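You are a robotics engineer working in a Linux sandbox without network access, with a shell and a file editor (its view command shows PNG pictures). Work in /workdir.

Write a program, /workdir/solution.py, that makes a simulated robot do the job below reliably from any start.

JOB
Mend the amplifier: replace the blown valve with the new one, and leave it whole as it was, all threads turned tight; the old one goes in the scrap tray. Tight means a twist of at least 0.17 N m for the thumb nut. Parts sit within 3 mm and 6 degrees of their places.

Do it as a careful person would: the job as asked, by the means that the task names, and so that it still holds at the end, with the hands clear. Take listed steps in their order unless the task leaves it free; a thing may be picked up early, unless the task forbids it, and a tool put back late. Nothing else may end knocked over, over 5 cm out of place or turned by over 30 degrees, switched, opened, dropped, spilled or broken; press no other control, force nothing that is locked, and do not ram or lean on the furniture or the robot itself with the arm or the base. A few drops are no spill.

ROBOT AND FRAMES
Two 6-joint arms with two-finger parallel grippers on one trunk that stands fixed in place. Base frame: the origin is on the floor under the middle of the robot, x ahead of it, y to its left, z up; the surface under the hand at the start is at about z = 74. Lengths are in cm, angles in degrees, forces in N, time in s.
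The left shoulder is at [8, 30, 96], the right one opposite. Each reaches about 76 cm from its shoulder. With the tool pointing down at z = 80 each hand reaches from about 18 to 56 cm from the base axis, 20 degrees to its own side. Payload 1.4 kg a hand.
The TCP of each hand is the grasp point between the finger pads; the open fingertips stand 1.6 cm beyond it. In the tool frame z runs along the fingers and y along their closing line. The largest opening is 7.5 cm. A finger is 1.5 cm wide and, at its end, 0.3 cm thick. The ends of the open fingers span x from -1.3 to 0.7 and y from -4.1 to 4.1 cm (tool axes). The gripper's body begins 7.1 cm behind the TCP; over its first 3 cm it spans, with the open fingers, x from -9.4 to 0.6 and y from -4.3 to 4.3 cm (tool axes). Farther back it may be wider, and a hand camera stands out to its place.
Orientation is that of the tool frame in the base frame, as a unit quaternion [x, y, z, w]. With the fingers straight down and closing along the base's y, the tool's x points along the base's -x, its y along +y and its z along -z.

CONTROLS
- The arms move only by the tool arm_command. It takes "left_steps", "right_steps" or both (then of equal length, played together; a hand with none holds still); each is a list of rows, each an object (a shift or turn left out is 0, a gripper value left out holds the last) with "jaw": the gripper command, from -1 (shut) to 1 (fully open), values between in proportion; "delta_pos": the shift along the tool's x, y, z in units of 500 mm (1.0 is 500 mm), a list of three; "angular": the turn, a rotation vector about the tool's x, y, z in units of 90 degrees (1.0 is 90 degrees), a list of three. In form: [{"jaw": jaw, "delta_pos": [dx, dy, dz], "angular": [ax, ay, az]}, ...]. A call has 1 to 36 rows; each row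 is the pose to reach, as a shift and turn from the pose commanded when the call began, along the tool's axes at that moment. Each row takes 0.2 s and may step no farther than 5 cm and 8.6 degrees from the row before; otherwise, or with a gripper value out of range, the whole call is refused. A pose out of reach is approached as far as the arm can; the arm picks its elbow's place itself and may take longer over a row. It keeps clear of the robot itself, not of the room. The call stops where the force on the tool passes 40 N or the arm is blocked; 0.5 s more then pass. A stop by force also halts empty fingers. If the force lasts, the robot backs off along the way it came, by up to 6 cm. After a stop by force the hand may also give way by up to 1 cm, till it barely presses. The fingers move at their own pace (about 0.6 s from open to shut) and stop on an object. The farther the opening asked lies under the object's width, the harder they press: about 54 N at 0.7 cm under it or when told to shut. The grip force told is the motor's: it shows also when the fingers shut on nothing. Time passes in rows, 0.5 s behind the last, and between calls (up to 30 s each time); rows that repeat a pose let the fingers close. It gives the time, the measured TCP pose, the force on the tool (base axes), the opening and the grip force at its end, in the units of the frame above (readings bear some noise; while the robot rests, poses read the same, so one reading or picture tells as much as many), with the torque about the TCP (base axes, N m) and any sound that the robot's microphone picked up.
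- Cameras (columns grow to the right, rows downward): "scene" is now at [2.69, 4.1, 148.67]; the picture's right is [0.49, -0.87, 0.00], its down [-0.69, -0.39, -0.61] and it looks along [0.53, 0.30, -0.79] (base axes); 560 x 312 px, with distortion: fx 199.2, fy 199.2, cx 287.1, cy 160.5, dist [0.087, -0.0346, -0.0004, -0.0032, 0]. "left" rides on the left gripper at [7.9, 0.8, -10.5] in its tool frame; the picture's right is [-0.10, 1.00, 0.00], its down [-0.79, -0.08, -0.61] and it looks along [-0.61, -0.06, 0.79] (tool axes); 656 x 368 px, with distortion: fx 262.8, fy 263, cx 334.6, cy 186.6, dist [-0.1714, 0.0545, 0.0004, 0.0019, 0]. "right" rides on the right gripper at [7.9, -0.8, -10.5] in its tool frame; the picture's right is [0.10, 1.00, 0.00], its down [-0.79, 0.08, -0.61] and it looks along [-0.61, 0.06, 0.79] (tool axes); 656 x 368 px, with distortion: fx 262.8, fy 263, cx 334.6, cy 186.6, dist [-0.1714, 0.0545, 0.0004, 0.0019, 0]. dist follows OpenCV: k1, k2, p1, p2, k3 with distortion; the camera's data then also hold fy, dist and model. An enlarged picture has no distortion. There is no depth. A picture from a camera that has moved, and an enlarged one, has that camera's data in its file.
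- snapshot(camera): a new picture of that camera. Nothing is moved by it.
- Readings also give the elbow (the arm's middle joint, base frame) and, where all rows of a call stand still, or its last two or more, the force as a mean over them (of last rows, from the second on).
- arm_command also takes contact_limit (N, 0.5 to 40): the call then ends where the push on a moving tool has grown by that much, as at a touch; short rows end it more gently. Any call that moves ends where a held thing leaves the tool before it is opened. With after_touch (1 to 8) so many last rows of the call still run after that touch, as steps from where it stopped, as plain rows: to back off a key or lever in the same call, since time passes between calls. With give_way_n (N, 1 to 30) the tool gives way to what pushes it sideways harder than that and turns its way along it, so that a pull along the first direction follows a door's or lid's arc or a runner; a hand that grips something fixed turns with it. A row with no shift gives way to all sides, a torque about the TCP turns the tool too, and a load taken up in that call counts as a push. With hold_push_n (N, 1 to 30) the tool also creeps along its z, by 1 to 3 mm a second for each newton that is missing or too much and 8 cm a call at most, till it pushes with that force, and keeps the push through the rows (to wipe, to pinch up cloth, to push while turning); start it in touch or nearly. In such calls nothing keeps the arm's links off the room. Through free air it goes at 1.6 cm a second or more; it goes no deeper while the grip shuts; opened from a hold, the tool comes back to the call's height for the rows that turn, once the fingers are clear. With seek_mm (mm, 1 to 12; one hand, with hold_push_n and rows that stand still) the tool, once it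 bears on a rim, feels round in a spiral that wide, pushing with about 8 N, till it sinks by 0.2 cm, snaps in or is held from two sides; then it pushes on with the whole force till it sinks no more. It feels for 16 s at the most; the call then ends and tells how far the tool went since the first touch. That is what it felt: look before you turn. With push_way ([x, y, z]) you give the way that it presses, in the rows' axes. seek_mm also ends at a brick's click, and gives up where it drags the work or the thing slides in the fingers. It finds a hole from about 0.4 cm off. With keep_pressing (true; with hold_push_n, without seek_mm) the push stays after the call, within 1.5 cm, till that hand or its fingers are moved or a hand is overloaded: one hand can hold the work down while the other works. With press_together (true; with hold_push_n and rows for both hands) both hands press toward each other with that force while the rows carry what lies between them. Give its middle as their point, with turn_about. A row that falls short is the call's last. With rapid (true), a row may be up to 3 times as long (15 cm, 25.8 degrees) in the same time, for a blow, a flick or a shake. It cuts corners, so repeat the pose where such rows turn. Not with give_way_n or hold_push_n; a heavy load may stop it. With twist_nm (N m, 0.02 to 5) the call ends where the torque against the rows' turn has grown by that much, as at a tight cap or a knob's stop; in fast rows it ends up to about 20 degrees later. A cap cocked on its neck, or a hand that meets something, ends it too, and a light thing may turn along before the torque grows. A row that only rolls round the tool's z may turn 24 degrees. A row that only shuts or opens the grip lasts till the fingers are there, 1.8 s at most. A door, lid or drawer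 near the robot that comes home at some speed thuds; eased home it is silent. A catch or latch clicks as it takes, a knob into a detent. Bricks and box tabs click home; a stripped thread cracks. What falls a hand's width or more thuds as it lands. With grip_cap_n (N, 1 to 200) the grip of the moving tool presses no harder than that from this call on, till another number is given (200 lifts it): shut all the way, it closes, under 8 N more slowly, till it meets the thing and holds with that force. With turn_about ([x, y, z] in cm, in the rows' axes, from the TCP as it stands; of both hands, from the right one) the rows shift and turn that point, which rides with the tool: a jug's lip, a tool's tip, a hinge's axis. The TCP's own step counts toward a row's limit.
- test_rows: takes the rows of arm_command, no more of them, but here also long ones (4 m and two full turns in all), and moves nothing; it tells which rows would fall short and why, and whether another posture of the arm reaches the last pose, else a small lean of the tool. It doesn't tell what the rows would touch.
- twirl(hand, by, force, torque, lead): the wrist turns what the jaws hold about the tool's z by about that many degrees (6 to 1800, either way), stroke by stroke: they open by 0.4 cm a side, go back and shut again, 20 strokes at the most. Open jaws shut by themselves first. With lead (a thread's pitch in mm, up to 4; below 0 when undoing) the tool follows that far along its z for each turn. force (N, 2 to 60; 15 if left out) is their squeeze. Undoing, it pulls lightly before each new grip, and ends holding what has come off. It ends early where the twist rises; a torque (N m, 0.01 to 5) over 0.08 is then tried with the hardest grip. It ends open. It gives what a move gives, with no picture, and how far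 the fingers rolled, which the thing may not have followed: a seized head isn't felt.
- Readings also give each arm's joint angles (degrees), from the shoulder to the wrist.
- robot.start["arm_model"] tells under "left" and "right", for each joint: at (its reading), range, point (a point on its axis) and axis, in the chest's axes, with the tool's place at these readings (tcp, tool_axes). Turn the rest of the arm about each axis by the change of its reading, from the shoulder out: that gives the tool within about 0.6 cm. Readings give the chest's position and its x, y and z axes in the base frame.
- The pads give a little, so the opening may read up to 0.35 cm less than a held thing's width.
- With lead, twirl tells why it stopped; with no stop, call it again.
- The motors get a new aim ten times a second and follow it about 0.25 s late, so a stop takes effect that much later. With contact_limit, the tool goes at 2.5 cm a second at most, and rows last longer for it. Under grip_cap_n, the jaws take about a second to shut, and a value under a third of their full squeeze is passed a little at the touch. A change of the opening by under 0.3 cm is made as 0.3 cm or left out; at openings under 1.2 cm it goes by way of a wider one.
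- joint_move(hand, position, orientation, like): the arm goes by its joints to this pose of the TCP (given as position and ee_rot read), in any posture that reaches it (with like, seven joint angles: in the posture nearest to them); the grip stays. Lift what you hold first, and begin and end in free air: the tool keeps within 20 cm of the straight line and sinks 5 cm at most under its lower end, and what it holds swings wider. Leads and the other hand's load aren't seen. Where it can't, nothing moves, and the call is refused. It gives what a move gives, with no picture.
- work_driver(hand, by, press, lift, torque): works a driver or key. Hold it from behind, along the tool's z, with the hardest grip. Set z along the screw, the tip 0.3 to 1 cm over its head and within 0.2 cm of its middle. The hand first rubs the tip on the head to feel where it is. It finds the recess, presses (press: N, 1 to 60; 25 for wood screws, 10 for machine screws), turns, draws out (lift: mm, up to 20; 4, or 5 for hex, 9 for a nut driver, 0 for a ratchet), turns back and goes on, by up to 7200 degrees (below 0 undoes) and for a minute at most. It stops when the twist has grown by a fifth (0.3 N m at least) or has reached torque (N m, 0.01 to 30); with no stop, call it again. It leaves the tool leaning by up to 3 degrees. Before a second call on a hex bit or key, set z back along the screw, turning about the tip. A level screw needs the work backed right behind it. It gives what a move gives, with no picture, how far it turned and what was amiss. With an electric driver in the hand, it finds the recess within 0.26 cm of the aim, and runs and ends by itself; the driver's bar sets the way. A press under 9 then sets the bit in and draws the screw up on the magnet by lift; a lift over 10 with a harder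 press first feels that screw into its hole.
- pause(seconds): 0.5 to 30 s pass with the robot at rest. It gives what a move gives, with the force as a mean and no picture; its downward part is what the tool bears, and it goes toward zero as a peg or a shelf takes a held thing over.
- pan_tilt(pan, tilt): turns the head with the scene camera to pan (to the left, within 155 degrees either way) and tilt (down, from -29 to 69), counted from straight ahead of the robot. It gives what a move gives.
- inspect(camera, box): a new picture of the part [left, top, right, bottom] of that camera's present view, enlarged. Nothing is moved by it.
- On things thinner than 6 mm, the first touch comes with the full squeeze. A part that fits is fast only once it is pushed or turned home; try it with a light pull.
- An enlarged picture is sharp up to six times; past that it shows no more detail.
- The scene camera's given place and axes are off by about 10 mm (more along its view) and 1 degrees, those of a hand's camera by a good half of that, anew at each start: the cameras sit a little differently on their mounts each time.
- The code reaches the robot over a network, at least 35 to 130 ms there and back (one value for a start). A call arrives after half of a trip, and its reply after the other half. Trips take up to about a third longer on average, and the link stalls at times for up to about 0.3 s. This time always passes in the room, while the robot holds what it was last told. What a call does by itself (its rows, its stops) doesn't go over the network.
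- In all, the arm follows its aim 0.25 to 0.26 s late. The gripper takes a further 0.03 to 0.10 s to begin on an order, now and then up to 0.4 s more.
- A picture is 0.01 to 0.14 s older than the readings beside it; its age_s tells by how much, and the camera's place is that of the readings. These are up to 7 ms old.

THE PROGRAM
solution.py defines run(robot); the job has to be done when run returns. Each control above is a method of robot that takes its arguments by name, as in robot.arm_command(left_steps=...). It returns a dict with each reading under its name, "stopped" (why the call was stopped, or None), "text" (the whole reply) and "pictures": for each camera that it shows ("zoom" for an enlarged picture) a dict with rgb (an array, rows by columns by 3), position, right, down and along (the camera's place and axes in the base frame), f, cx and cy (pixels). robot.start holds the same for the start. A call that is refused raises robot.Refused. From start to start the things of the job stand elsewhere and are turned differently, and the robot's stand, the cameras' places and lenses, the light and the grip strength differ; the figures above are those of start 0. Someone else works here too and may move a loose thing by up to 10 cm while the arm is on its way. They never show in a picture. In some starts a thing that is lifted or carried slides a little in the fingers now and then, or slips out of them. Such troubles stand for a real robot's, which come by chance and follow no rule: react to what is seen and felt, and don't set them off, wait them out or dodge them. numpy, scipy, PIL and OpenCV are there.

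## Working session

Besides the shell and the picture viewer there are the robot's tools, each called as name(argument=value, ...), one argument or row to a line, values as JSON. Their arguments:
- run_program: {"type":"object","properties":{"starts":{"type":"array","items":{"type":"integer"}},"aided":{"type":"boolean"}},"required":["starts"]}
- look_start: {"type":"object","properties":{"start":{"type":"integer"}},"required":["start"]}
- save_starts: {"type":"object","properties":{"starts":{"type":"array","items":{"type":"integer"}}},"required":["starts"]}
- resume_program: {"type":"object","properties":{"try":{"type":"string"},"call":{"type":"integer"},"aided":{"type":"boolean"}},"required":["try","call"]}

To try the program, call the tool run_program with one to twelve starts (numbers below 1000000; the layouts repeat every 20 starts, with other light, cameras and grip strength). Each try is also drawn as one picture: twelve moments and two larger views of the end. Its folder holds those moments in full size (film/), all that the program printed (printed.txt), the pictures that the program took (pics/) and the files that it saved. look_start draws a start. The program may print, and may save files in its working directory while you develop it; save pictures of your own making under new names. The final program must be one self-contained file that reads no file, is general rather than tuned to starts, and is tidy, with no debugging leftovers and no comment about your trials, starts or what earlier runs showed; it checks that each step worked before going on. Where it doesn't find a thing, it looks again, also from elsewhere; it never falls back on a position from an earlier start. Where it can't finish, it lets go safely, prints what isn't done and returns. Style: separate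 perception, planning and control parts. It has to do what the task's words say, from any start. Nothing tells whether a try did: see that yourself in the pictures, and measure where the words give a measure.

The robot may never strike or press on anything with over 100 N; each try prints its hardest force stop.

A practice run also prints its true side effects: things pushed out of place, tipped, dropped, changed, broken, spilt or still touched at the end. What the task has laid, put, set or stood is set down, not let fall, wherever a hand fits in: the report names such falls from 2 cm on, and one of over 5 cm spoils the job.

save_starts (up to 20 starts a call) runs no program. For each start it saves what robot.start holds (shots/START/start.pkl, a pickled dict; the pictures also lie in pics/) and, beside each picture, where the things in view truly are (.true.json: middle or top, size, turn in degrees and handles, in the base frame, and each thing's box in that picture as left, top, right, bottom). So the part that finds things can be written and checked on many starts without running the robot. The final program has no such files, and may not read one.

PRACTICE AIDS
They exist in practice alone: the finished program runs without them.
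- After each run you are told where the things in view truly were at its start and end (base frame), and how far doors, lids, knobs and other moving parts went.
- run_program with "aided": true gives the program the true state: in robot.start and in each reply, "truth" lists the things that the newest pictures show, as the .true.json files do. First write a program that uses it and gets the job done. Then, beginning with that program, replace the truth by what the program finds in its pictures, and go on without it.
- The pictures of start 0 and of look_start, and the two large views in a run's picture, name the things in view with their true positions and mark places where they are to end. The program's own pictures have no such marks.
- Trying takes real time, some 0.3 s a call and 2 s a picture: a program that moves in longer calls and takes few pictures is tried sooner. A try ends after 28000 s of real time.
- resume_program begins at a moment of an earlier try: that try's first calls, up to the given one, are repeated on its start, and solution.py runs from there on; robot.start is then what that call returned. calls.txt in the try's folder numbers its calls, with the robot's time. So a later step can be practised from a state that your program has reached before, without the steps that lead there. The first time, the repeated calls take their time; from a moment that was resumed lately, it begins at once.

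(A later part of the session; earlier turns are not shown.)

View /workdir/pics/a.png

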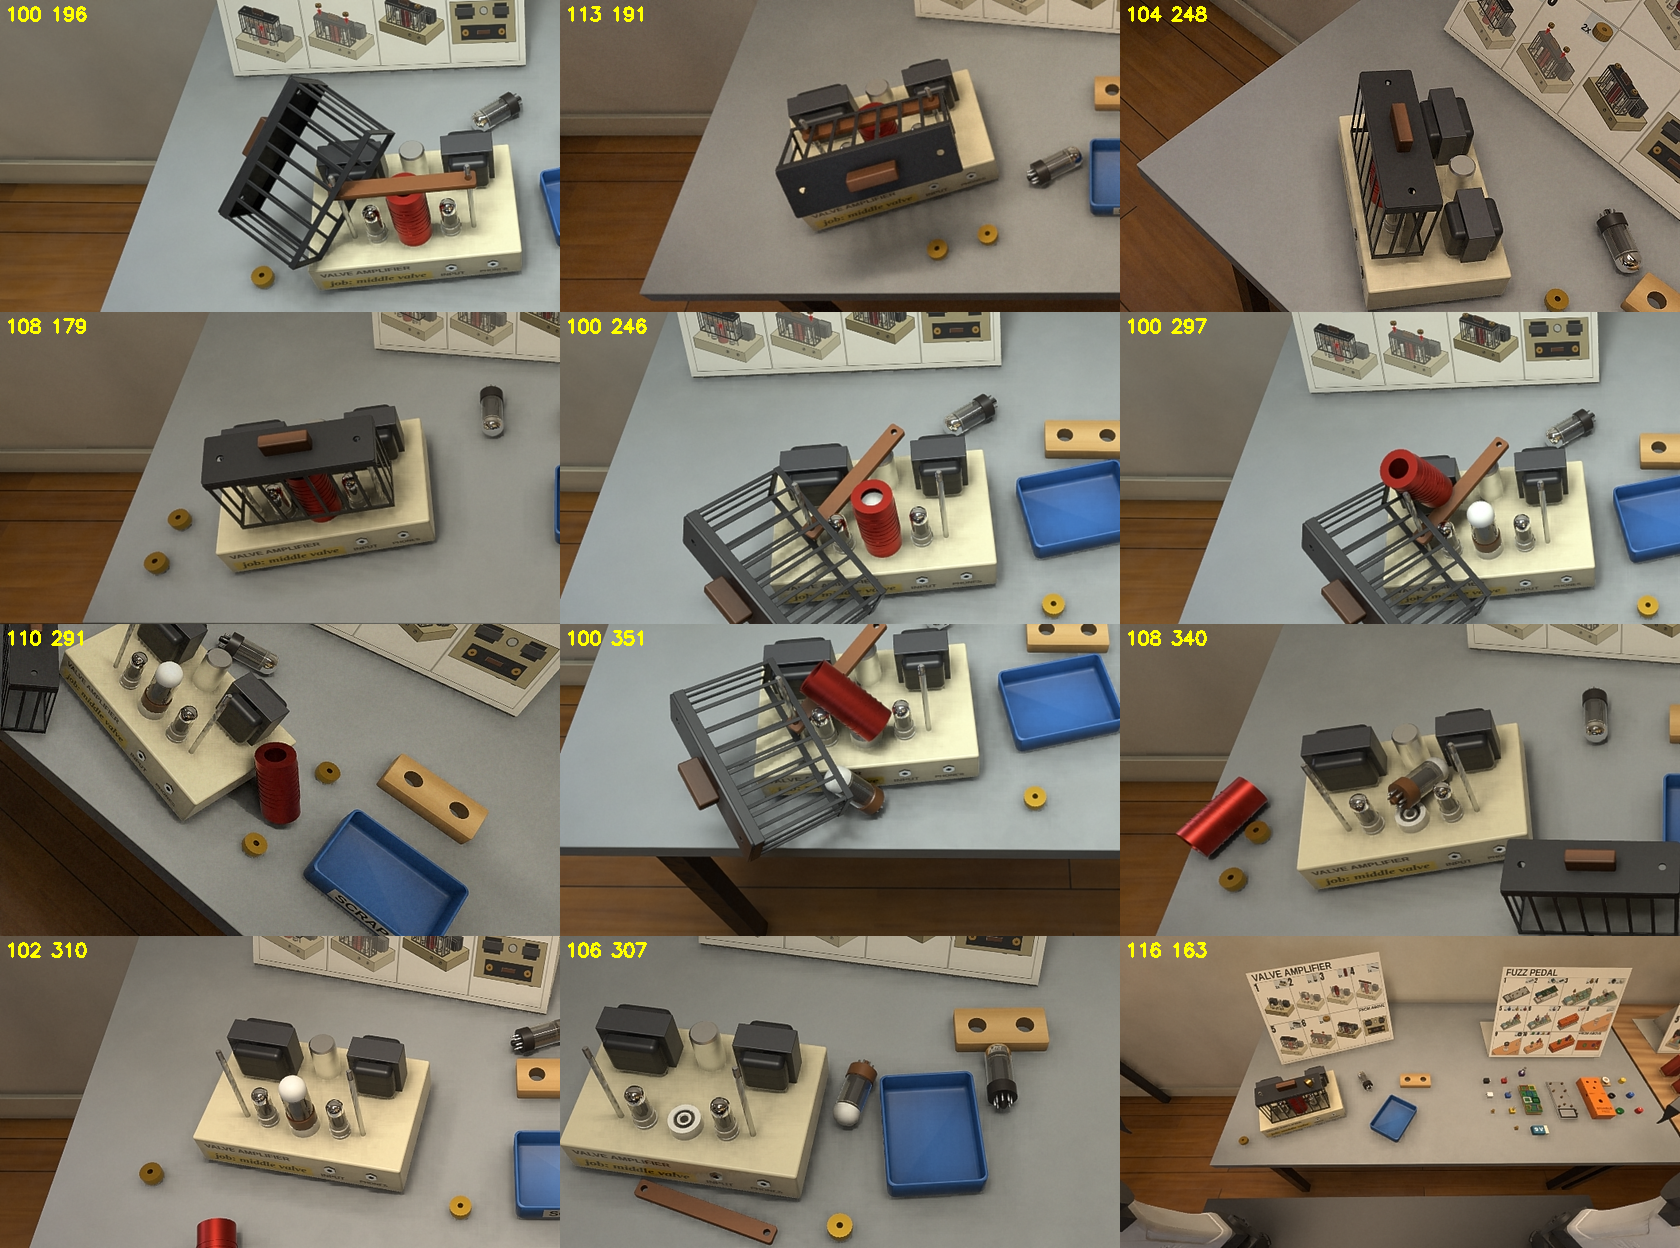

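```bash
cd /workdir/dev; sed -n 1,7p p3_models.py; sed -n 61,131p p3_models.py; grep -n "COLOURS = " -A10 p*.py | cut -d- -f3- | head -14; grep -n "^def \|^class " p0_geometry.py p1_arm.py p2_fit.py; grep -n "^def cover" -A22 p*.py | cut -d- -f3-; sed -n 182,228p p2_fit.py
```

```text
# =============================================================================
# Perception: shapes of the parts. The amplifier's frame stands on the table under
# the middle socket, x along the row of valves, y toward the back.
# =============================================================================

def valve_solids(base_colour):
    return [Cylinder(0, 0, 0.98, 0.15, 1.35, "slate", 0.15),
            Cylinder(0, 0, 1.57, 1.35, 2.82, base_colour, 1.5),
            Cylinder(0, 0, 1.43, 2.82, 6.7, "glass", 0.6),
            Cylinder(0, 0, 1.1, 6.7, 7.8, "glass", 0)]


TRAY_FLOOR = 0.4
TRAY = [Hull([(sx * (6.47 - inset - dx), sy * (4.97 - inset - dy), z) for inset, z in ((0, 3), (0.22, 0))
              for dx, dy in ((0, 0.5), (0.5, 0)) for sx in (-1, 1) for sy in (-1, 1)], "blue", creases=False)]
TRAY_BULK = [box((-6.1, 6.1), (-4.6, 4.6), (0, TRAY_FLOOR), "blue")] + [solid for side in (-1, 1) for solid in (
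    box((-6.5, 6.5), (side * 4.6, side * 5), (0, 3), "blue"), box((side * 6.1, side * 6.5), (-4.6, 4.6), (0, 3), "blue"))]
STAND = [box((-5.2, 5.2), (-2.5, 2.5), (0, 1.8), "wood", 1, 0.15)] + [disc(x, 0, 1.05, 1.8, "groove") for x in (-2.7, 2.7)]

CAMERA_MOUNT = {hand: frame((7.92, 0.76 * side, -10.5), (-0.6087, -0.0597 * side, 0.7912), (-0.0975 * side, 0.9952, 0))
                for hand, side in SIDE.items()}


def finger_solids(opening):
    """The gripper in its tool frame. Each section is (front x, back x, z, pad, thickness)."""
    solids = [box((-9.4, 0.7), (-opening / 2 - 3.3, opening / 2 + 3.3), (-10, -4.99), "black", 0)]
    for side in (-1, 1):
        def corners(*points):
            return [(x, side * (opening / 2 - 0.04 + y), z) for x, y, z in points]
        tip = corners((0.72, 0, 1.37), (-0.48, 0, 1.55), (0.72, 0.216, 1.37), (-0.48, 0.216, 1.55))
        knee = corners((0.676, 0.068, -0.97), (-2.75, 0.068, -0.97), (0.676, 0.645, -0.97), (-2.75, 0.3, -0.97))
        root = corners((0.536, 0.433, -5), (-6.42, 0.433, -5), (0.536, 2.463, -5), (-6.42, 0.5, -5))
        solids += [Hull(tip + knee, "black", creases=False), Hull(knee + root, "black", creases=False)]
    return solids


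TRUNK = [box((-10, 16.3), (-38, 38), (70, 92), "black", 0)]


def balls(xs, ys, zs, radius):
    """Rows of x, y, z and radius for a lattice of balls."""
    return np.column_stack(combinations(xs, ys, zs, radius))


def cover(solids):
    """A lattice of balls that fills the box around some solids."""
    corners = corners_of(solids)
    low, high = corners.min(0), corners.max(0)
    radius = min(2.1, (high - low).min() / 2)
    counts = np.ceil((high - low - 2 * radius) / (1.5 * radius) - 0.01).astype(int) + 1
    return balls(*map(np.linspace, low + radius, high - radius, counts), 1.2 * radius)


def finger_balls(opening):
    sections = ((1.2, -0.35, 0.33), (0.5, -0.9, 0.4), (-0.3, -1.6, 0.5), (-1.3, -2.5, 0.7),
                (-2.7, -3.6, 0.95), (-4.3, -5.0, 1.25), (-6.0, -7.0, 1.8))
    return np.vstack([balls(np.linspace(back, 0.7 - 0.9 * radius, 3), side * (opening / 2 + radius - 0.2), z, radius)
                      for z, back, radius in sections for side in (-1, 1)])


LINK_BALLS = {
    1: balls(0, 0, (14, 20, 26), 4.5),
    2: balls(-6, 0, (1, 6, 11, 16, 20), 3.8),
    3: np.vstack([balls(0, 0, 0, 4.3), balls(-3, 0, 3, 3.8)]),
    4: np.vstack([balls((-4.5, -7.5), 0, 0.5, 3.8), balls(-6.5, 0, -3, 3.3)]),
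    6: np.vstack([balls((-7.8, -4.4, -1), (-3, 0, 3), -8.6, 2.0), balls(-4.4, 0, (-11.5, -14.5, -17.5), 3.4),
                  balls(-8.5, np.linspace(-3.4, 3.4, 5), -8, 1.3), balls(-8.5, (-3.4, 3.4), -9.4, 1.3),
                  balls(-8, 0, -11.5, 2.0), balls((0, 2, 4, 6), 0, -11.2, 1.0), balls(8.5, 0, -11.3, 2.2)])}


def arm_balls(hand, joints, opening, load=np.zeros((0, 4))):
    """Centres and radii of balls that cover an arm, and a load given in its tool frame."""
    frames = arm_frames(hand, joints)
    groups = [(6, finger_balls(opening)), *LINK_BALLS.items(), (6, load)]
    return (np.concatenate([apply(frames[link], rows[:, :3]) for link, rows in groups], -2),
            np.concatenate([rows[:, 3] for _, rows in groups]))
p2_fit.py:7:COLOURS = {
    "black": (34, 32, 30), "slate": (55, 54, 54), "cream": (160, 148, 116),
    "brass": (135, 97, 27), "brown": (76, 48, 34), "red": (70, 16, 11),
    "steel": (132, 126, 117), "china": (175, 168, 155), "wood": (169, 130, 81),
    "blue": (46, 74, 120), "glass": (76, 71, 64), "table": (130, 128, 125),
    "knurl": (112, 80, 24), "groove": (58, 50, 42), "maroon": (42, 9, 7),
}


def warmth(rgb):
    """Red against blue, from -1 to 1."""
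p0_geometry.py:23:def unit(v):
p0_geometry.py:28:def wrap(angle, period=360.0):
p0_geometry.py:32:def bearing(v):
p0_geometry.py:37:def angle_between(a, b):
p0_geometry.py:41:def combinations(*values):
p0_geometry.py:46:def shift(x, y=None, z=None):
p0_geometry.py:53:def turn(rotation_vector):
p0_geometry.py:59:def turn_in_plane(angle, first, second):
p0_geometry.py:67:def turn_x(angle):
p0_geometry.py:71:def turn_y(angle):
p0_geometry.py:75:def turn_z(angle):
p0_geometry.py:79:def inverse(pose):
p0_geometry.py:86:def apply(pose, points):
p0_geometry.py:92:def raised(pose, height):
p0_geometry.py:96:def rotation_of(pose):
p0_geometry.py:100:def to_twist(pose):
p0_geometry.py:104:def from_twist(twist):
p0_geometry.py:108:def frame(origin, z_axis, x_hint):
p0_geometry.py:117:def level(pose, height=None):
p0_geometry.py:123:def gap(a, b):
p0_geometry.py:129:def adjoint(pose):
p0_geometry.py:138:def spread(pose, shifts, turns):
p1_arm.py:13:def arm_base(hand):
p1_arm.py:17:def arm_frames(hand, joints):
p1_arm.py:30:def joint_twists(hand, joints):
p1_arm.py:37:def solve_arm(hand, tool):
p1_arm.py:54:def limit_margin(joints):
p1_arm.py:58:def tool_pose(point, heading, tilt=0.0, lean=0.0):
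p2_fit.py:16:def warmth(rgb):
p2_fit.py:21:def distance_from_faces(heights):
p2_fit.py:26:class Hull:
p2_fit.py:80:class Cylinder:
p2_fit.py:135:class Balls:
p2_fit.py:152:def box(xs, ys, zs, colour, weight=1.0, bevel=0.0, creases=True):
p2_fit.py:156:def disc(x, y, radius, z, colour, weight=1.0):
p2_fit.py:161:def corners_of(solids):
p2_fit.py:165:def bounding_ball(solids):
p2_fit.py:171:def sample(image, pixels):
p2_fit.py:177:def camera_pose(picture):
p2_fit.py:182:class View:
p2_fit.py:252:class Edges:
p2_fit.py:328:class Fit:
p2_fit.py:336:class EdgeMatch:
p2_fit.py:397:def fit_body(views, pose, solids, covariance, others=(), spacing=6, enough=0.85):
p3_models.py:100:def cover(solids):
    """A lattice of balls that fills the box around some solids."""
    corners = corners_of(solids)
    low, high = corners.min(0), corners.max(0)
    radius = min(2.1, (high - low).min() / 2)
    counts = np.ceil((high - low - 2 * radius) / (1.5 * radius) - 0.01).astype(int) + 1
    return balls(*map(np.linspace, low + radius, high - radius, counts), 1.2 * radius)


def finger_balls(opening):
    sections = ((1.2, -0.35, 0.33), (0.5, -0.9, 0.4), (-0.3, -1.6, 0.5), (-1.3, -2.5, 0.7),
                (-2.7, -3.6, 0.95), (-4.3, -5.0, 1.25), (-6.0, -7.0, 1.8))
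    return np.vstack([balls(np.linspace(back, 0.7 - 0.9 * radius, 3), side * (opening / 2 + radius - 0.2), z, radius)
                      for z, back, radius in sections for side in (-1, 1)])


LINK_BALLS = {
    1: balls(0, 0, (14, 20, 26), 4.5),
    2: balls(-6, 0, (1, 6, 11, 16, 20), 3.8),
    3: np.vstack([balls(0, 0, 0, 4.3), balls(-3, 0, 3, 3.8)]),
    4: np.vstack([balls((-4.5, -7.5), 0, 0.5, 3.8), balls(-6.5, 0, -3, 3.3)]),
    6: np.vstack([balls((-7.8, -4.4, -1), (-3, 0, 3), -8.6, 2.0), balls(-4.4, 0, (-11.5, -14.5, -17.5), 3.4),
                  balls(-8.5, np.linspace(-3.4, 3.4, 5), -8, 1.3), balls(-8.5, (-3.4, 3.4), -9.4, 1.3),
class View:
    """A picture without distortion and the pose that its camera is believed to have."""

    def __init__(self, picture, pose=None):
        self.rgb = np.asarray(picture["rgb"], np.float32)
        self.f = float(picture["f"])
        self.centre = np.array([picture["cx"], picture["cy"]], float) - 0.5
        self.size = np.array(self.rgb.shape[1::-1])
        self.reported = camera_pose(picture)
        self.pose = self.reported if pose is None else pose
        self.table_colour, self._blurred = None, {}

    def blurred(self, sigma):
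        if sigma not in self._blurred:
            self._blurred[sigma] = cv2.GaussianBlur(self.rgb, (0, 0), sigma)
        return self._blurred[sigma]

    def without_glare(self):
        """The same view, with what is blinding white painted as brass."""
        dulled = copy.copy(self)
        glare = np.clip((self.rgb[..., 1:2] - 180) / 25, 0, 1) * np.clip((self.rgb[..., :1] - 198) / 20, 0, 1)
        dulled.rgb, dulled._blurred = self.rgb + glare * (1.3 * np.float32(COLOURS["brass"]) - self.rgb), {}
        return dulled

    def project(self, points):
        """Pixels and depths of base-frame points."""
        local = apply(inverse(self.pose), points)
        depth = local[..., 2]
        return self.centre + self.f * local[..., :2] / np.maximum(depth, 0.1)[..., None], depth

    def rays(self, pixels):
        """Base-frame directions through pixels, each of depth 1."""
        flat = (np.asarray(pixels, float) - self.centre) / self.f
        return np.concatenate([flat, np.ones_like(flat[..., :1])], -1) @ self.pose[:3, :3].T

    def on_plane(self, pixels, height):
        """Where the rays through pixels meet a level plane."""
        rays, eye = self.rays(pixels), self.pose[:3, 3]
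        return eye + rays * ((height - eye[2]) / np.minimum(rays[..., 2:], -1e-3))

    def contains(self, pixels, margin=0):
        return ((pixels >= margin) & (pixels <= self.size - 1 - margin)).all(-1)

    def colours(self, pixels, sigma=0.7):
        """Colours at a two-dimensional array of pixels."""
        return sample(self.blurred(sigma), pixels)
```

```bash
cd /workdir/dev; wc -l p*.py; cat p8_skills.py
```

```text
   142 p0_geometry.py
    60 p1_arm.py
   437 p2_fit.py
   167 p2b_search.py
   131 p3_models.py
   117 p4_calib.py
   181 p5_control.py
   308 p6_world.py
   657 p7_plan.py
   810 p8_skills.py
    28 pl1.py
    26 pl2.py
    28 pl2b.py
    14 pl3.py
  3106 total


# =============================================================================
# Control: moving about and looking
# =============================================================================

def required(plan, purpose):
    if plan is None:
        raise Trouble(f"found no way to {purpose}")
    return plan


class Lookout:
    """Moves the arms through free air and keeps the world up to date from pictures."""

    def __init__(self, rig):
        self.rig, self.arms, self.calibration = rig, rig.arms, rig.calibration
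        self.world = World(rig.calibration, rig.arms)
        self.planner = Planner(self.world)

    def travel(self, arm, goal, opening=None, room=2.4):
        path = self.planner.route(arm, goal, max(arm.opening, opening or 0), room)
        arm.droop = np.zeros(6)
        arm.follow(required(path, f"move the {arm.hand} hand there"), step=2.4 if self.world.load(arm) else 4.8,
                   opening=opening)

    def rest(self, arm, room=3.5):
        if gap(arm.pose, self.planner.rest_pose(arm.hand))[0] > 4:
            self.travel(arm, self.planner.rest_pose(arm.hand), room=room)

    def rest_arms(self):
        for arm in self.arms.values():
            self.rest(arm)

    def engage(self, hand):
        """A hand's arm, with the other arm out of its way."""
        self.rest(self.arms[other_hand(hand)])
        return self.arms[hand]

    def picture_of(self, camera, thing, pose=None, margin=8):
        corners = corners_of(self.world.shape(thing))
        return self.rig.picture(camera, apply(thing.pose if pose is None else pose, corners), margin)

    def measure_mount(self, arm):
        """Find where a hand's camera sits from how it sees the fingers at different openings."""
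        fit, good = None, 0
        for opening in (7.5, 3.0, 5.0, 4.0):
            if abs(arm.opening - opening) > 0.3:
                arm.play([arm.aim] * 2, opening)
            view = self.rig.picture(arm.hand, apply(arm.pose, [(1, -6, -4), (1, 6, -4), (0, 0, 3)]))
            latest = self.world.fit_fingers(view, fit)
            if latest.support > 0.6:
                fit, good = latest, good + 1
            if good == 2:
                break
        if fit:
            self.calibration.mount[arm.hand] = inverse(fit.pose) @ CAMERA_MOUNT[arm.hand]

    def calibrate(self, arm):
        """Learn an arm's errors by looking at the amplifier from several sides."""
        target, good = apply(self.world.chassis.pose, (0, 2, 11)), 0
        for tool in self.planner.viewpoints(arm.hand, target, (24, 30, 37, 45), 6, 6):
            self.travel(arm, tool, Arm.OPEN, room=5.5)
            view = self.picture_of(arm.hand, self.world.chassis)
            if self.world.observe_amplifier(view):
                good += 1
            elif self.world.relearn_arm(view):
                good = 1
            if good == 3:
                return
        if not good:
            raise Trouble(f"the {arm.hand} hand's camera does not find the amplifier")

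    def sight_amplifier(self, camera):
        return self.world.observe_amplifier(self.picture_of(camera, self.world.chassis))

    def need_amplifier(self, arm):
        """Look at the amplifier from a hand, and from the head if that fails."""
        view = self.picture_of(arm.hand, self.world.chassis)
        if not self.world.observe_amplifier(view):
            if not self.sight_amplifier("scene"):
                raise Trouble("the amplifier is not where it was")
            self.world.relearn_arm(view)

    def sight(self, thing, *cameras):
        """Correct the place of a thing on the table, or look for it if someone has moved it."""
        likely = None
        for camera in cameras:
            fit = self.world.fit_resting(self.picture_of(camera, thing, margin=25), thing, thing.pose, 0.6, 4)
            if fit.amount > 25 and fit.support > thing.sure:
                thing.put(fit.pose)
                return
            if fit.amount > 25 and fit.support > 0.52 and np.linalg.norm(thing.middle(fit.pose) - thing.middle()) < 1.2:
                likely = fit
        thing.lose()
        self.find_in(self.rig.picture(cameras[0]), thing)
        if likely and not thing.known:
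            thing.put(likely.pose)
        if not thing.known:
            raise Trouble(f"the {thing.name} is not where it was")

    def seems_moved(self, camera, thing):
        """Whether a picture speaks against the place of a thing on the table."""
        fit = self.world.fit_resting(self.picture_of(camera, thing, margin=25), thing, thing.pose, 0.6, 4)
        return fit.amount > 25 and (fit.support < 0.45 or np.linalg.norm(thing.middle(fit.pose) - thing.middle()) > 0.6)

    def sight_load(self, arm, thing):
        """Correct where a thing sits in the hand."""
        view = self.picture_of(arm.hand, thing, margin=25)
        fit = self.world.fit_gripped(view, thing, 0.25, 2.5)
        if fit.support < 0.75:
            wide = self.world.fit_gripped(view, thing, 0.8, 12)
            fit = wide if wide.support > fit.support + 0.1 else fit
        if fit.support > 0.5:
            thing.put(fit.pose, arm)

    def nearest_free_arms(self, target):
        arms = [arm for arm in self.arms.values() if self.world.load(arm) is None]
        return sorted(arms, key=lambda arm: np.linalg.norm(target - arm_base(arm.hand)))

    def hand_views(self, target, distances, room, count):
        """Bring a camera to some places from which it sees a point. Yields its hand at each."""
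        places = ((arm, tool) for arm in self.nearest_free_arms(target)
                  for tool in self.planner.viewpoints(arm.hand, target, distances, room, min(count, 2)))
        for arm, tool in itertools.islice(places, count):
            self.travel(self.engage(arm.hand), tool, Arm.OPEN, room=room - 0.8)
            yield arm.hand

    def outlooks(self):
        """Views of the table: from the head, then from the hands, around the amplifier first."""
        yield self.rig.overview(0.0)
        self.rest_arms()
        for pan in (25.0, -25.0):
            yield self.rig.overview(pan)
        if self.world.chassis.known:
            around = apply(self.world.chassis.pose, [(0, 14, 0), (-15, 4, 0), (15, 4, 0)])
            for target in [*around, *np.column_stack(combinations((40, 65), (0, 25, -25), TABLE))]:
                for hand in self.hand_views(target, (32, 38, 45), 5, 1):
                    yield self.rig.picture(hand)

    def find_near(self, camera, thing, guess):
        """Find out whether, and how, a thing lies near a pose."""
        view, amplifier = self.picture_of(camera, thing, guess, margin=14), thing is self.world.chassis
        pose = self.world.recognise(view, thing, guess, 2.5)
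        thing.known = False
        if pose is not None and amplifier:
            self.calibration.place_amplifier(pose)
            thing.known = self.world.observe_amplifier(view)
        elif pose is not None:
            thing.put(pose)
            if len(thing.slopes) > 1 and np.linalg.norm(thing.middle() - view.pose[:3, 3]) > 36:
                self.look_closely(thing)

    def look_closely(self, thing):
        """Check with a hand's camera on a small thing that was made out from afar."""
        for hand in self.hand_views(thing.middle(), (20, 25, 31), 3.2, 3):
            self.find_near(hand, thing, thing.pose)
            if thing.known:
                return
        thing.lose()

    def find_in(self, view, thing):
        """Look at the likeliest places in a view for a lost thing."""
        for guess in self.world.guesses(view, thing):
            self.find_near(view.camera, thing, guess)
            if thing.known:
                return

    def survey(self, needed, optional=()):
        """Find the things that are lost, and map the table."""
        for number, view in enumerate(self.outlooks()):
            if number == 0 and self.world.chassis.known:
                self.world.chassis.known = self.sight_amplifier("scene")
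            for thing in [*needed, *optional] if number == 0 else needed:
                if not thing.known:
                    self.find_in(self.rig.place_view(view), thing)
            if all(thing.known for thing in needed):
                self.rest_arms()
                self.world.map_table(self.rig.overview(0.0))
                return
        raise Trouble("cannot find the " + " and the ".join(thing.name for thing in needed if not thing.known))

    def locate(self, thing):
        """See to it that a loose thing is known, and lies level with what bears it."""
        if thing.carrier is None:
            if not thing.known:
                self.survey([self.world.chassis, thing])
            thing.put(raised(thing.pose, thing.floor(thing.pose) - thing.bottom(thing.pose)))


# =============================================================================
# Control: handling the parts
# =============================================================================

class Fitting:
    """A gripped part on its way down to its seat. `aside` and heights count from that seat."""

    def __init__(self, arm, chassis, part, pose):
        self.arm, self.chassis, self.part, self.handling = arm, chassis, part, part.handling
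        self.seat = inverse(chassis.pose) @ pose
        self.aside, self.guided = np.zeros(2), False

    def tool(self, height, offset=(0, 0), spin=0.0):
        return (self.chassis.pose @ shift(*(self.aside + offset), height) @ self.seat @ turn_z(spin)
                @ inverse(self.part.offset))

    def place(self):
        x, y, height = (inverse(self.chassis.pose) @ self.part.pose)[:3, 3] - self.seat[:3, 3]
        return np.array([x, y]), height

    def go(self, height, step):
        """Aim for a height. Returns whether the part gets down to it."""
        self.arm.move(self.tool(height), step=step, rest=1)
        return self.place()[1] < height + 0.6

    def line_up(self, height):
        """Come to a height from above, so that the joints trail as they will farther down."""
        for _ in range(3):
            self.go(height + (0.5 if self.guided else 1.3), 0.7)
            if self.guided:
                return
            if self.go(height, 0.45):
                self.arm.trim(self.tool(height), 0.6)
            if np.linalg.norm(self.place()[0] - self.aside) < self.handling.capture:
                return

    def wiggle(self, height, size):
        """Slide the part to and fro across its place while it bears down lightly."""
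        angles = np.radians(144 * np.arange(10))
        tools = [self.tool(height, size * np.array([np.cos(a), np.sin(a)]), 3 * size * (n % 3 - 1))
                 for n, a in enumerate(angles)] + [self.tool(height)]
        self.arm.play([self.arm.aim_for(tool) for tool in tools for _ in range(2)])

    def lower(self, goal, enough):
        """Go down in short steps toward a height, till the part is below `enough`."""
        search, misses, height = HoleSearch(self.aside, self.handling.capture), 0, self.place()[1]
        while True:
            start, height = self.place()[0], max(height - 1.4, goal)
            free = self.go(height, 0.35 if misses or height < 1.5 else 0.7)
            at, reached = self.place()
            if not self.guided and (free and goal > 0.5 or reached > self.handling.lift - 1.5):
                self.arm.trim(self.tool(height), 0.6)
                free = True
            if not free and enough < reached < self.handling.slides and misses % 2 == 0:
                self.wiggle(reached - 0.7, min(0.7, 0.35 + 0.1 * misses))
                at, settled = self.place()
                self.guided = settled < self.handling.catches[0] - 0.35
                if settled < reached - 0.35:
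                    self.aside, height = at, settled
                    continue
            if reached < enough and height < goal + 0.6:
                break
            if not free:
                misses += 1
                if misses > (4 if self.handling.slides and not self.guided else 18):
                    raise Trouble(f"the {self.part.name} does not go on")
                search.missed(start, at)
                self.aside, height = search.best(), reached + 0.4
                self.line_up(height)
        if np.linalg.norm(at) > 0.85:
            raise Trouble(f"the {self.part.name} has slid off its place")
        if misses:
            self.aside, self.guided = at, True


class Hands(Lookout):
    """Grasps, carries, sets down and mates parts."""

    def aim_from_above(self, arm, thing, grasp, planned):
        """Look at a thing from over it. Returns the tool's pose for a grasp, unless that is far from the plan."""
        tool = thing.pose @ grasp
        for _ in range(2):
            before, hover = tool, arm.pose
            if self.world.fitted(thing):
                self.need_amplifier(arm)
            else:
                self.sight(thing, arm.hand)
            tool = thing.pose @ grasp
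            if ((np.array(gap(planned, tool)) > (1.6, 7)).any() or gap(hover, arm.pose)[0] > 2
                    or self.calibration.margin(arm.hand, tool) < 1.5):
                return None
            if gap(before, tool)[0] < 0.5:
                break
            arm.move(backed_off(tool, HOVER - 1), step=1)
        return tool

    def pinch(self, arm, thing, planned, opening):
        """Close a hand on a thing at a tool pose. Returns False if that has to be planned anew."""
        grasp = inverse(thing.pose) @ planned
        self.travel(self.engage(arm.hand), backed_off(planned, HOVER), opening)
        for trusted in (self.world.fitted(thing), True):
            tool = self.aim_from_above(arm, thing, grasp, planned)
            if tool is None:
                return False
            arm.move(backed_off(tool, 2.5), step=1.2)
            arm.settle(backed_off(tool, 2.5), PINCH, 0.2, 1.5, tries=2)
            if trusted or not self.seems_moved(arm.hand, thing):
                break
            arm.move(backed_off(tool, HOVER), step=1.2)
        arm.move(tool, step=0.8)
        if gap(arm.pose, tool)[0] > 0.9:
            raise Trouble(f"something keeps the fingers from the {thing.name}")
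        arm.settle(tool, PINCH, 0.1, 1.0, tries=3)
        arm.close(thing.handling.force)
        return True

    def grasp(self, thing, hold, pose):
        """Take hold of a thing, at a pose that differs from its own by a spin at most."""
        arm, handling = self.arms[hold.hand], thing.handling
        tool = pose @ handling.grasps[hold.grasp]
        thing.put(pose, thing.carrier)
        if not self.pinch(arm, thing, tool, self.planner.opening(arm.hand, thing, tool)):
            return False
        if not arm.grips(handling.width):
< truncated lines 331-479 >
...rig.sounds = arm.pose, part.pose[:3, 3], ""
        arm.close(40)
        for force in (12, 21, 27, 32, 36):
            arm.push(tool, foot, force)
            if "snap" in self.rig.sounds:
                break
        arm.push(tool, foot, 0)
        if "snap" not in self.rig.sounds:
            tool = arm.pose
            arm.push(tool, foot, -5)
            risen = arm.pose[2, 3] - tool[2, 3]
            arm.push(tool, foot, 3)
            if risen > 0.3:
                raise Trouble(f"the {part.name} did not snap in")

    def check_seated(self, arm, part):
        """See that a part sits on its seat."""
        self.need_amplifier(arm)
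        fit = self.world.fit_seated(self.picture_of(arm.hand, part, margin=20), part)
        off = np.linalg.norm(part.middle(fit.pose) - part.middle(self.world.chassis.pose @ part.seat))
        if fit.support < 0.5 or off > 0.6:
            part.lose()
            raise Trouble(f"the {part.name} does not sit right")


# =============================================================================
# Control: turning a thumb nut
# =============================================================================

class Wrench:
    """A hand at a thumb nut. Spins count counter-clockwise, in the nut's seat frame."""

    PITCH, FREE = 0.1, 0.6
    FIRM, TIGHT = 200, 0.3

    def __init__(self, arm, chassis, nut, grasp, low, high):
        self.arm, self.chassis, self.nut = arm, chassis, nut
        self.handling = nut.handling
        self.grasp, self.low, self.high = self.handling.grasps[grasp], low, high
        self.middle = self.spin = (low + high) / 2
        self.height = 0.0

    def nut_pose(self, spin=None):
        return self.chassis.pose @ self.nut.seat @ shift(0, 0, self.height) @ turn_z(self.spin if spin is None else spin)

    def tool(self):
        return self.nut_pose() @ self.grasp

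    def advance(self, spin, threaded):
        self.height = np.clip(self.height + threaded * self.PITCH * (spin - self.spin) / 360, 0, self.FREE)
        self.spin = spin

    def sweep(self, end, threaded, pull=0.0, step=24):
        """Motor poses for a turn to a spin, following the thread or not."""
        aims, count = [], max(1, int(np.ceil(abs(end - self.spin) / step)))
        for spin in np.linspace(self.spin, end, count + 1)[1:]:
            self.advance(spin, threaded)
            aims.append(self.arm.aim_for(raised(self.tool(), pull)))
        return aims

    def wind_back(self, spin):
        """Open the fingers and turn them to a spin."""
        self.arm.open(self.handling.opening - 0.1)
        self.arm.droop /= 2
        self.arm.play(self.sweep(spin, False), rapid=True)
        self.arm.settle(self.tool(), PINCH, 0.15, 3.0, tries=1)
        self.arm.settle(self.tool(), PINCH, 0.4, 5.0, tries=3)

    def stroke(self, end, force, pull=0.0, step=24, **options):
        """Grip the nut and turn it toward a spin. Returns the number of turns, and whether it got there."""
        arm, start = self.arm, self.spin
        aims = [arm.aim] * 2 + self.sweep(end, True, pull, step)
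        free = arm.play(aims, 0, rapid=True, grip_cap_n=force, **options)
        if not free:
            x_axis = (inverse(self.nut_pose((start + end) / 2)) @ arm.pose @ inverse(self.grasp))[:3, 0]
            self.advance((start + end) / 2 + bearing(x_axis), True)
        self.nut.put(self.nut_pose(), self.chassis)
        if not arm.grips(self.handling.width):
            raise Trouble("the fingers lost the thumb nut")
        return abs(self.spin - start) / 360, free

    def comes_off(self):
        """Pull lightly, and take the nut away if it follows."""
        self.arm.move(raised(self.tool(), 2.0), step=0.5, rest=1)
        if self.arm.pose[2, 3] < self.tool()[2, 3] + 0.9:
            self.arm.move(raised(self.tool(), 0.2), step=0.5)
            return False
        self.arm.play(self.sweep(self.middle, False, pull=2.2), rapid=True)
        self.arm.move(raised(self.tool(), HOVER), step=1.2)
        self.nut.put(self.arm.pose @ inverse(self.grasp), self.arm)
        return True

    def is_tight(self):
        """Whether a short, slow turn from a fresh and firm grip meets the twist of a tight nut."""
        self.wind_back(min(self.middle + 36, self.high))
        self.arm.play(self.sweep(self.spin - 6, False))
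        self.arm.close(self.FIRM)
        return not self.stroke(max(self.spin - 60, self.low), self.FIRM, step=6, twist_nm=self.TIGHT)[1]


# =============================================================================
# The job
# =============================================================================

@dataclass
class Step:
    """An action on a thing. The job goes on after a step that is not vital has failed."""

    label: str
    action: object
    thing: Thing = None
    vital: bool = True


class Repair(Hands):
    """The steps of the job. Each goes on from whatever state its thing is in."""

    def __init__(self, rig):
        super().__init__(rig)
        self.holds = {}

    def steps(self):
        world = self.world
        yield Step("finding the parts", self.prepare)
        for part in world.covers:
            yield Step(f"taking off the {part.name}", self.take_off, part)
            yield Step(f"picking up the {part.name}", self.stand_up, part, vital=False)
        for nut in world.nuts:
            yield Step("picking up the thumb nut", self.stand_up, nut, vital=False)
        yield Step("scrapping the blown valve", self.scrap, world.old_valve)
        for part in (world.new_valve, world.shield, world.bar, world.cage):
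            yield Step(f"fitting the {part.name}", self.fit_part, part)
        for nut in sorted(world.nuts[::-1], key=lambda one: not one.known):
            yield Step("tightening a thumb nut", self.fit_nut, nut)
        yield Step("checking the amplifier", self.finish)

    def wake(self):
        """Raise the hands from wherever they start, and move them out of the head's view."""
        for arm in self.arms.values():
            rises = np.arange(0, 12.1, 2)
            arm.move(raised(arm.pose, rises[self.calibration.margin(arm.hand, raised(arm.pose, rises)) > 0].max(initial=0)))
            self.measure_mount(arm)
            self.rest(arm)

    def prepare(self, _):
        world = self.world
        self.wake()
        self.survey([world.chassis])
        for arm in self.arms.values():
            self.calibrate(self.engage(arm.hand))
        self.rest_arms()
        self.survey([world.chassis, world.tray, world.new_valve], [world.stand])
        self.planner.choose_cage_handling()
        self.planner.allot_spots()

    def wrench_for(self, nut, hold=None):
        hold, low, high = required(self.planner.strokes(nut, hold), "turn the thumb nut")
        wrench = Wrench(self.arms[hold.hand], self.world.chassis, nut, hold.grasp, low, high)
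        if self.world.fitted(nut):
            wrench.height = nut.offset[2, 3] - nut.seat[2, 3]
            if not any(self.grasp(nut, hold, wrench.nut_pose()) for _ in range(2)):
                raise Trouble("the amplifier has moved")
        return wrench

    def unscrew(self, nut):
        wrench = self.wrench_for(nut)
        arm, turns = wrench.arm, wrench.height / wrench.PITCH
        if turns == 0:
            self.learn_bias(arm, nut)
        for count in itertools.count():
            if count:
                wrench.wind_back(wrench.low)
            if count % 5 == 1:
                self.sight_amplifier(arm.hand)
            last = turns + (wrench.high - wrench.spin) / 360 > 5.7
            turns += wrench.stroke(wrench.high, wrench.FIRM if count < 2 else 30, pull=0.7 * last)[0]
            if last and wrench.comes_off():
                return
            if turns > 12:
                raise Trouble("the thumb nut does not come off")

    def take_off(self, part):
        if part.carrier is None:
            return
        if part in self.world.nuts and self.world.fitted(part):
            self.unscrew(part)
        if part not in self.planner.spots or self.planner.transfer(part, self.planner.spot(part)) is None:
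            self.planner.allot_spots()
        arm, pose = self.bring(part, lambda: required(self.planner.spot(part), f"put the {part.name} aside"))
        self.holds[part] = Hold(arm.hand, part.grasp)
        self.travel(arm, raised(pose @ inverse(part.offset), HOVER))
        self.sight_load(arm, part)
        self.set_down(arm, part, pose)
        self.sight(part, arm.hand)

    def stand_up(self, part):
        """See to it that a part that may have fallen stands upright on the table."""
        for _ in range(7):
            self.locate(part)
            if part.carrier is None and part.stands_on_table():
                return
            self.rescue(part)
        raise Trouble(f"the {part.name} does not stand up")

    def scrap(self, valve):
        tray = self.world.tray
        self.locate(tray)
        for _ in range(3):
            arm, pose = self.bring(valve, self.planner.in_tray)
            in_tray, before = inverse(tray.pose) @ pose, tray.pose
            self.travel(arm, raised(pose @ inverse(valve.offset), HOVER))
            self.sight_load(arm, valve)
            self.sight(tray, arm.hand, "scene")
            if (np.array(gap(before, tray.pose)) < (1.5, 8)).all():
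                break
        else:
            raise Trouble("the scrap tray does not stay in its place")
        self.set_down(arm, valve, tray.pose @ in_tray)
        self.rest(arm)
        if not self.world.tray_is_filled(self.picture_of("scene", tray)):
            valve.lose()
            raise Trouble("the blown valve is not in the tray")
        self.world.things.remove(valve)

    def fit_part(self, part):
        handling, arm = part.handling, None
        if not self.world.fitted(part):
            place = self.planner.socket if part is self.world.new_valve else lambda: self.planner.seat(part)
            arm, pose = self.bring(part, place, self.holds.get(part))
            self.mate(arm, part, pose)
            if handling.snaps and angle_between(arm.pose[:3, 2], -UP) > 33:
                self.release(arm, part, self.world.chassis)
                arm = None
        if handling.snaps:
            while arm is None:
                hold, pose = required(self.planner.pressing(part), f"press the {part.name} home")
                arm = self.arms[hold.hand] if self.grasp(part, hold, pose) else None
            self.press_home(arm, part)
        if arm:
            self.release(arm, part, self.world.chassis)
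            self.check_seated(arm, part)

    def screw_down(self, wrench):
        """Turn a nut till it is tight. Returns False if it jams early or never gets there."""
        left = wrench.height / wrench.PITCH - wrench.stroke(wrench.low, 15, pull=-0.25, twist_nm=0.3)[0]
        for count in range(70):
            wrench.wind_back(wrench.high)
            if count % 5 == 0:
                self.sight_amplifier(wrench.arm.hand)
            turns, free = wrench.stroke(wrench.low, 30, pull=-0.25, twist_nm=0.15)
            left -= turns
            if not free and all(wrench.is_tight() for _ in range(3)):
                return left < 2
            if left < -5:
                break
        return False

    def fit_nut(self, nut):
        if self.world.fitted(nut):
            wrench = self.wrench_for(nut)
        else:
            arm, _ = self.bring(nut, lambda: self.planner.seat(nut), self.holds.get(nut))
            wrench = self.wrench_for(nut, Hold(arm.hand, nut.grasp))
            self.mate(arm, nut, wrench.nut_pose(), wrench.FREE)
            wrench.height = wrench.FREE
        tight = self.screw_down(wrench)
        self.release(wrench.arm, nut, self.world.chassis)
        if not tight:
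            self.unscrew(nut)
            raise Trouble("the thumb nut did not run down its thread")
        nut.offset = nut.seat

    def finish(self, _):
        self.rest_arms()
        self.rig.overview(0.0)
        if not self.sight_amplifier("scene"):
            raise Trouble("the amplifier does not look as it did")

    def back_off(self):
        """Note what has slipped, open the hands that carry nothing, and get them into free air."""
        for arm in self.arms.values():
            thing = self.world.load(arm)
            if thing and not arm.grips(thing.handling.width, 1.1):
                thing.lose()
            if self.world.load(arm) is None and arm.reading("gripper_force") > 4:
                with suppress(Trouble):
                    arm.relax()
                arm.open(min(Arm.OPEN, max(arm.opening + 1.3, 3.5)))
        for arm in sorted(self.arms.values(), key=lambda one: self.world.load(one) is not None):
            arm.move(self.planner.way_out(arm), step=1.0)
            if self.world.load(arm) is None:
                self.rest(arm)

    def recover(self, thing):
        """After a trouble, look at everything afresh."""
        self.back_off()
        world = self.world
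        if thing and not thing.known and thing.seat is not None and world.chassis.known:
            self.rig.overview(0.0)
            seat = world.chassis.pose @ thing.seat
            if np.linalg.norm((thing.pose - seat)[:2, 3]) < 2:
                if world.fit_seated(self.picture_of("scene", thing, seat), thing).support > 0.7:
                    thing.put(seat, world.chassis)
        lost = [one for one in world.things if not one.known and one.carrier is None and one is not world.stand]
        self.survey([world.chassis], lost)
        self.planner.choose_cage_handling()
        self.planner.spots.clear()

    def give_up(self):
        """Put down what is in the hands, if there is a way, and move them clear."""
        for action in (self.back_off, self.put_down, self.back_off):
            try:
                action()
            except Trouble as trouble:
                print(f"While letting go: {trouble}.")

    def put_down(self):
        for arm in self.arms.values():
            thing = self.world.load(arm)
            if thing in self.world.covers:
                self.take_off(thing)
            elif thing:
                self.scrap(thing)

    def attempt(self, step):
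        for count in range(6 if step.vital else 3):
            try:
                if count:
                    self.recover(step.thing)
                step.action(step.thing)
                return True
            except Trouble as trouble:
                print(f"While {step.label}: {trouble}.")
        self.give_up()
        return False

    def run(self):
        """Returns the labels of the steps that are not done."""
        steps = self.steps()
        for step in steps:
            if not self.attempt(step) and step.vital:
                return [one.label for one in (step, *steps) if one.vital]
        return []


def run(robot):
    undone = Repair(Rig(robot)).run()
    print("Not done: " + "; ".join(undone) + "." if undone else "The amplifier is mended.")
```

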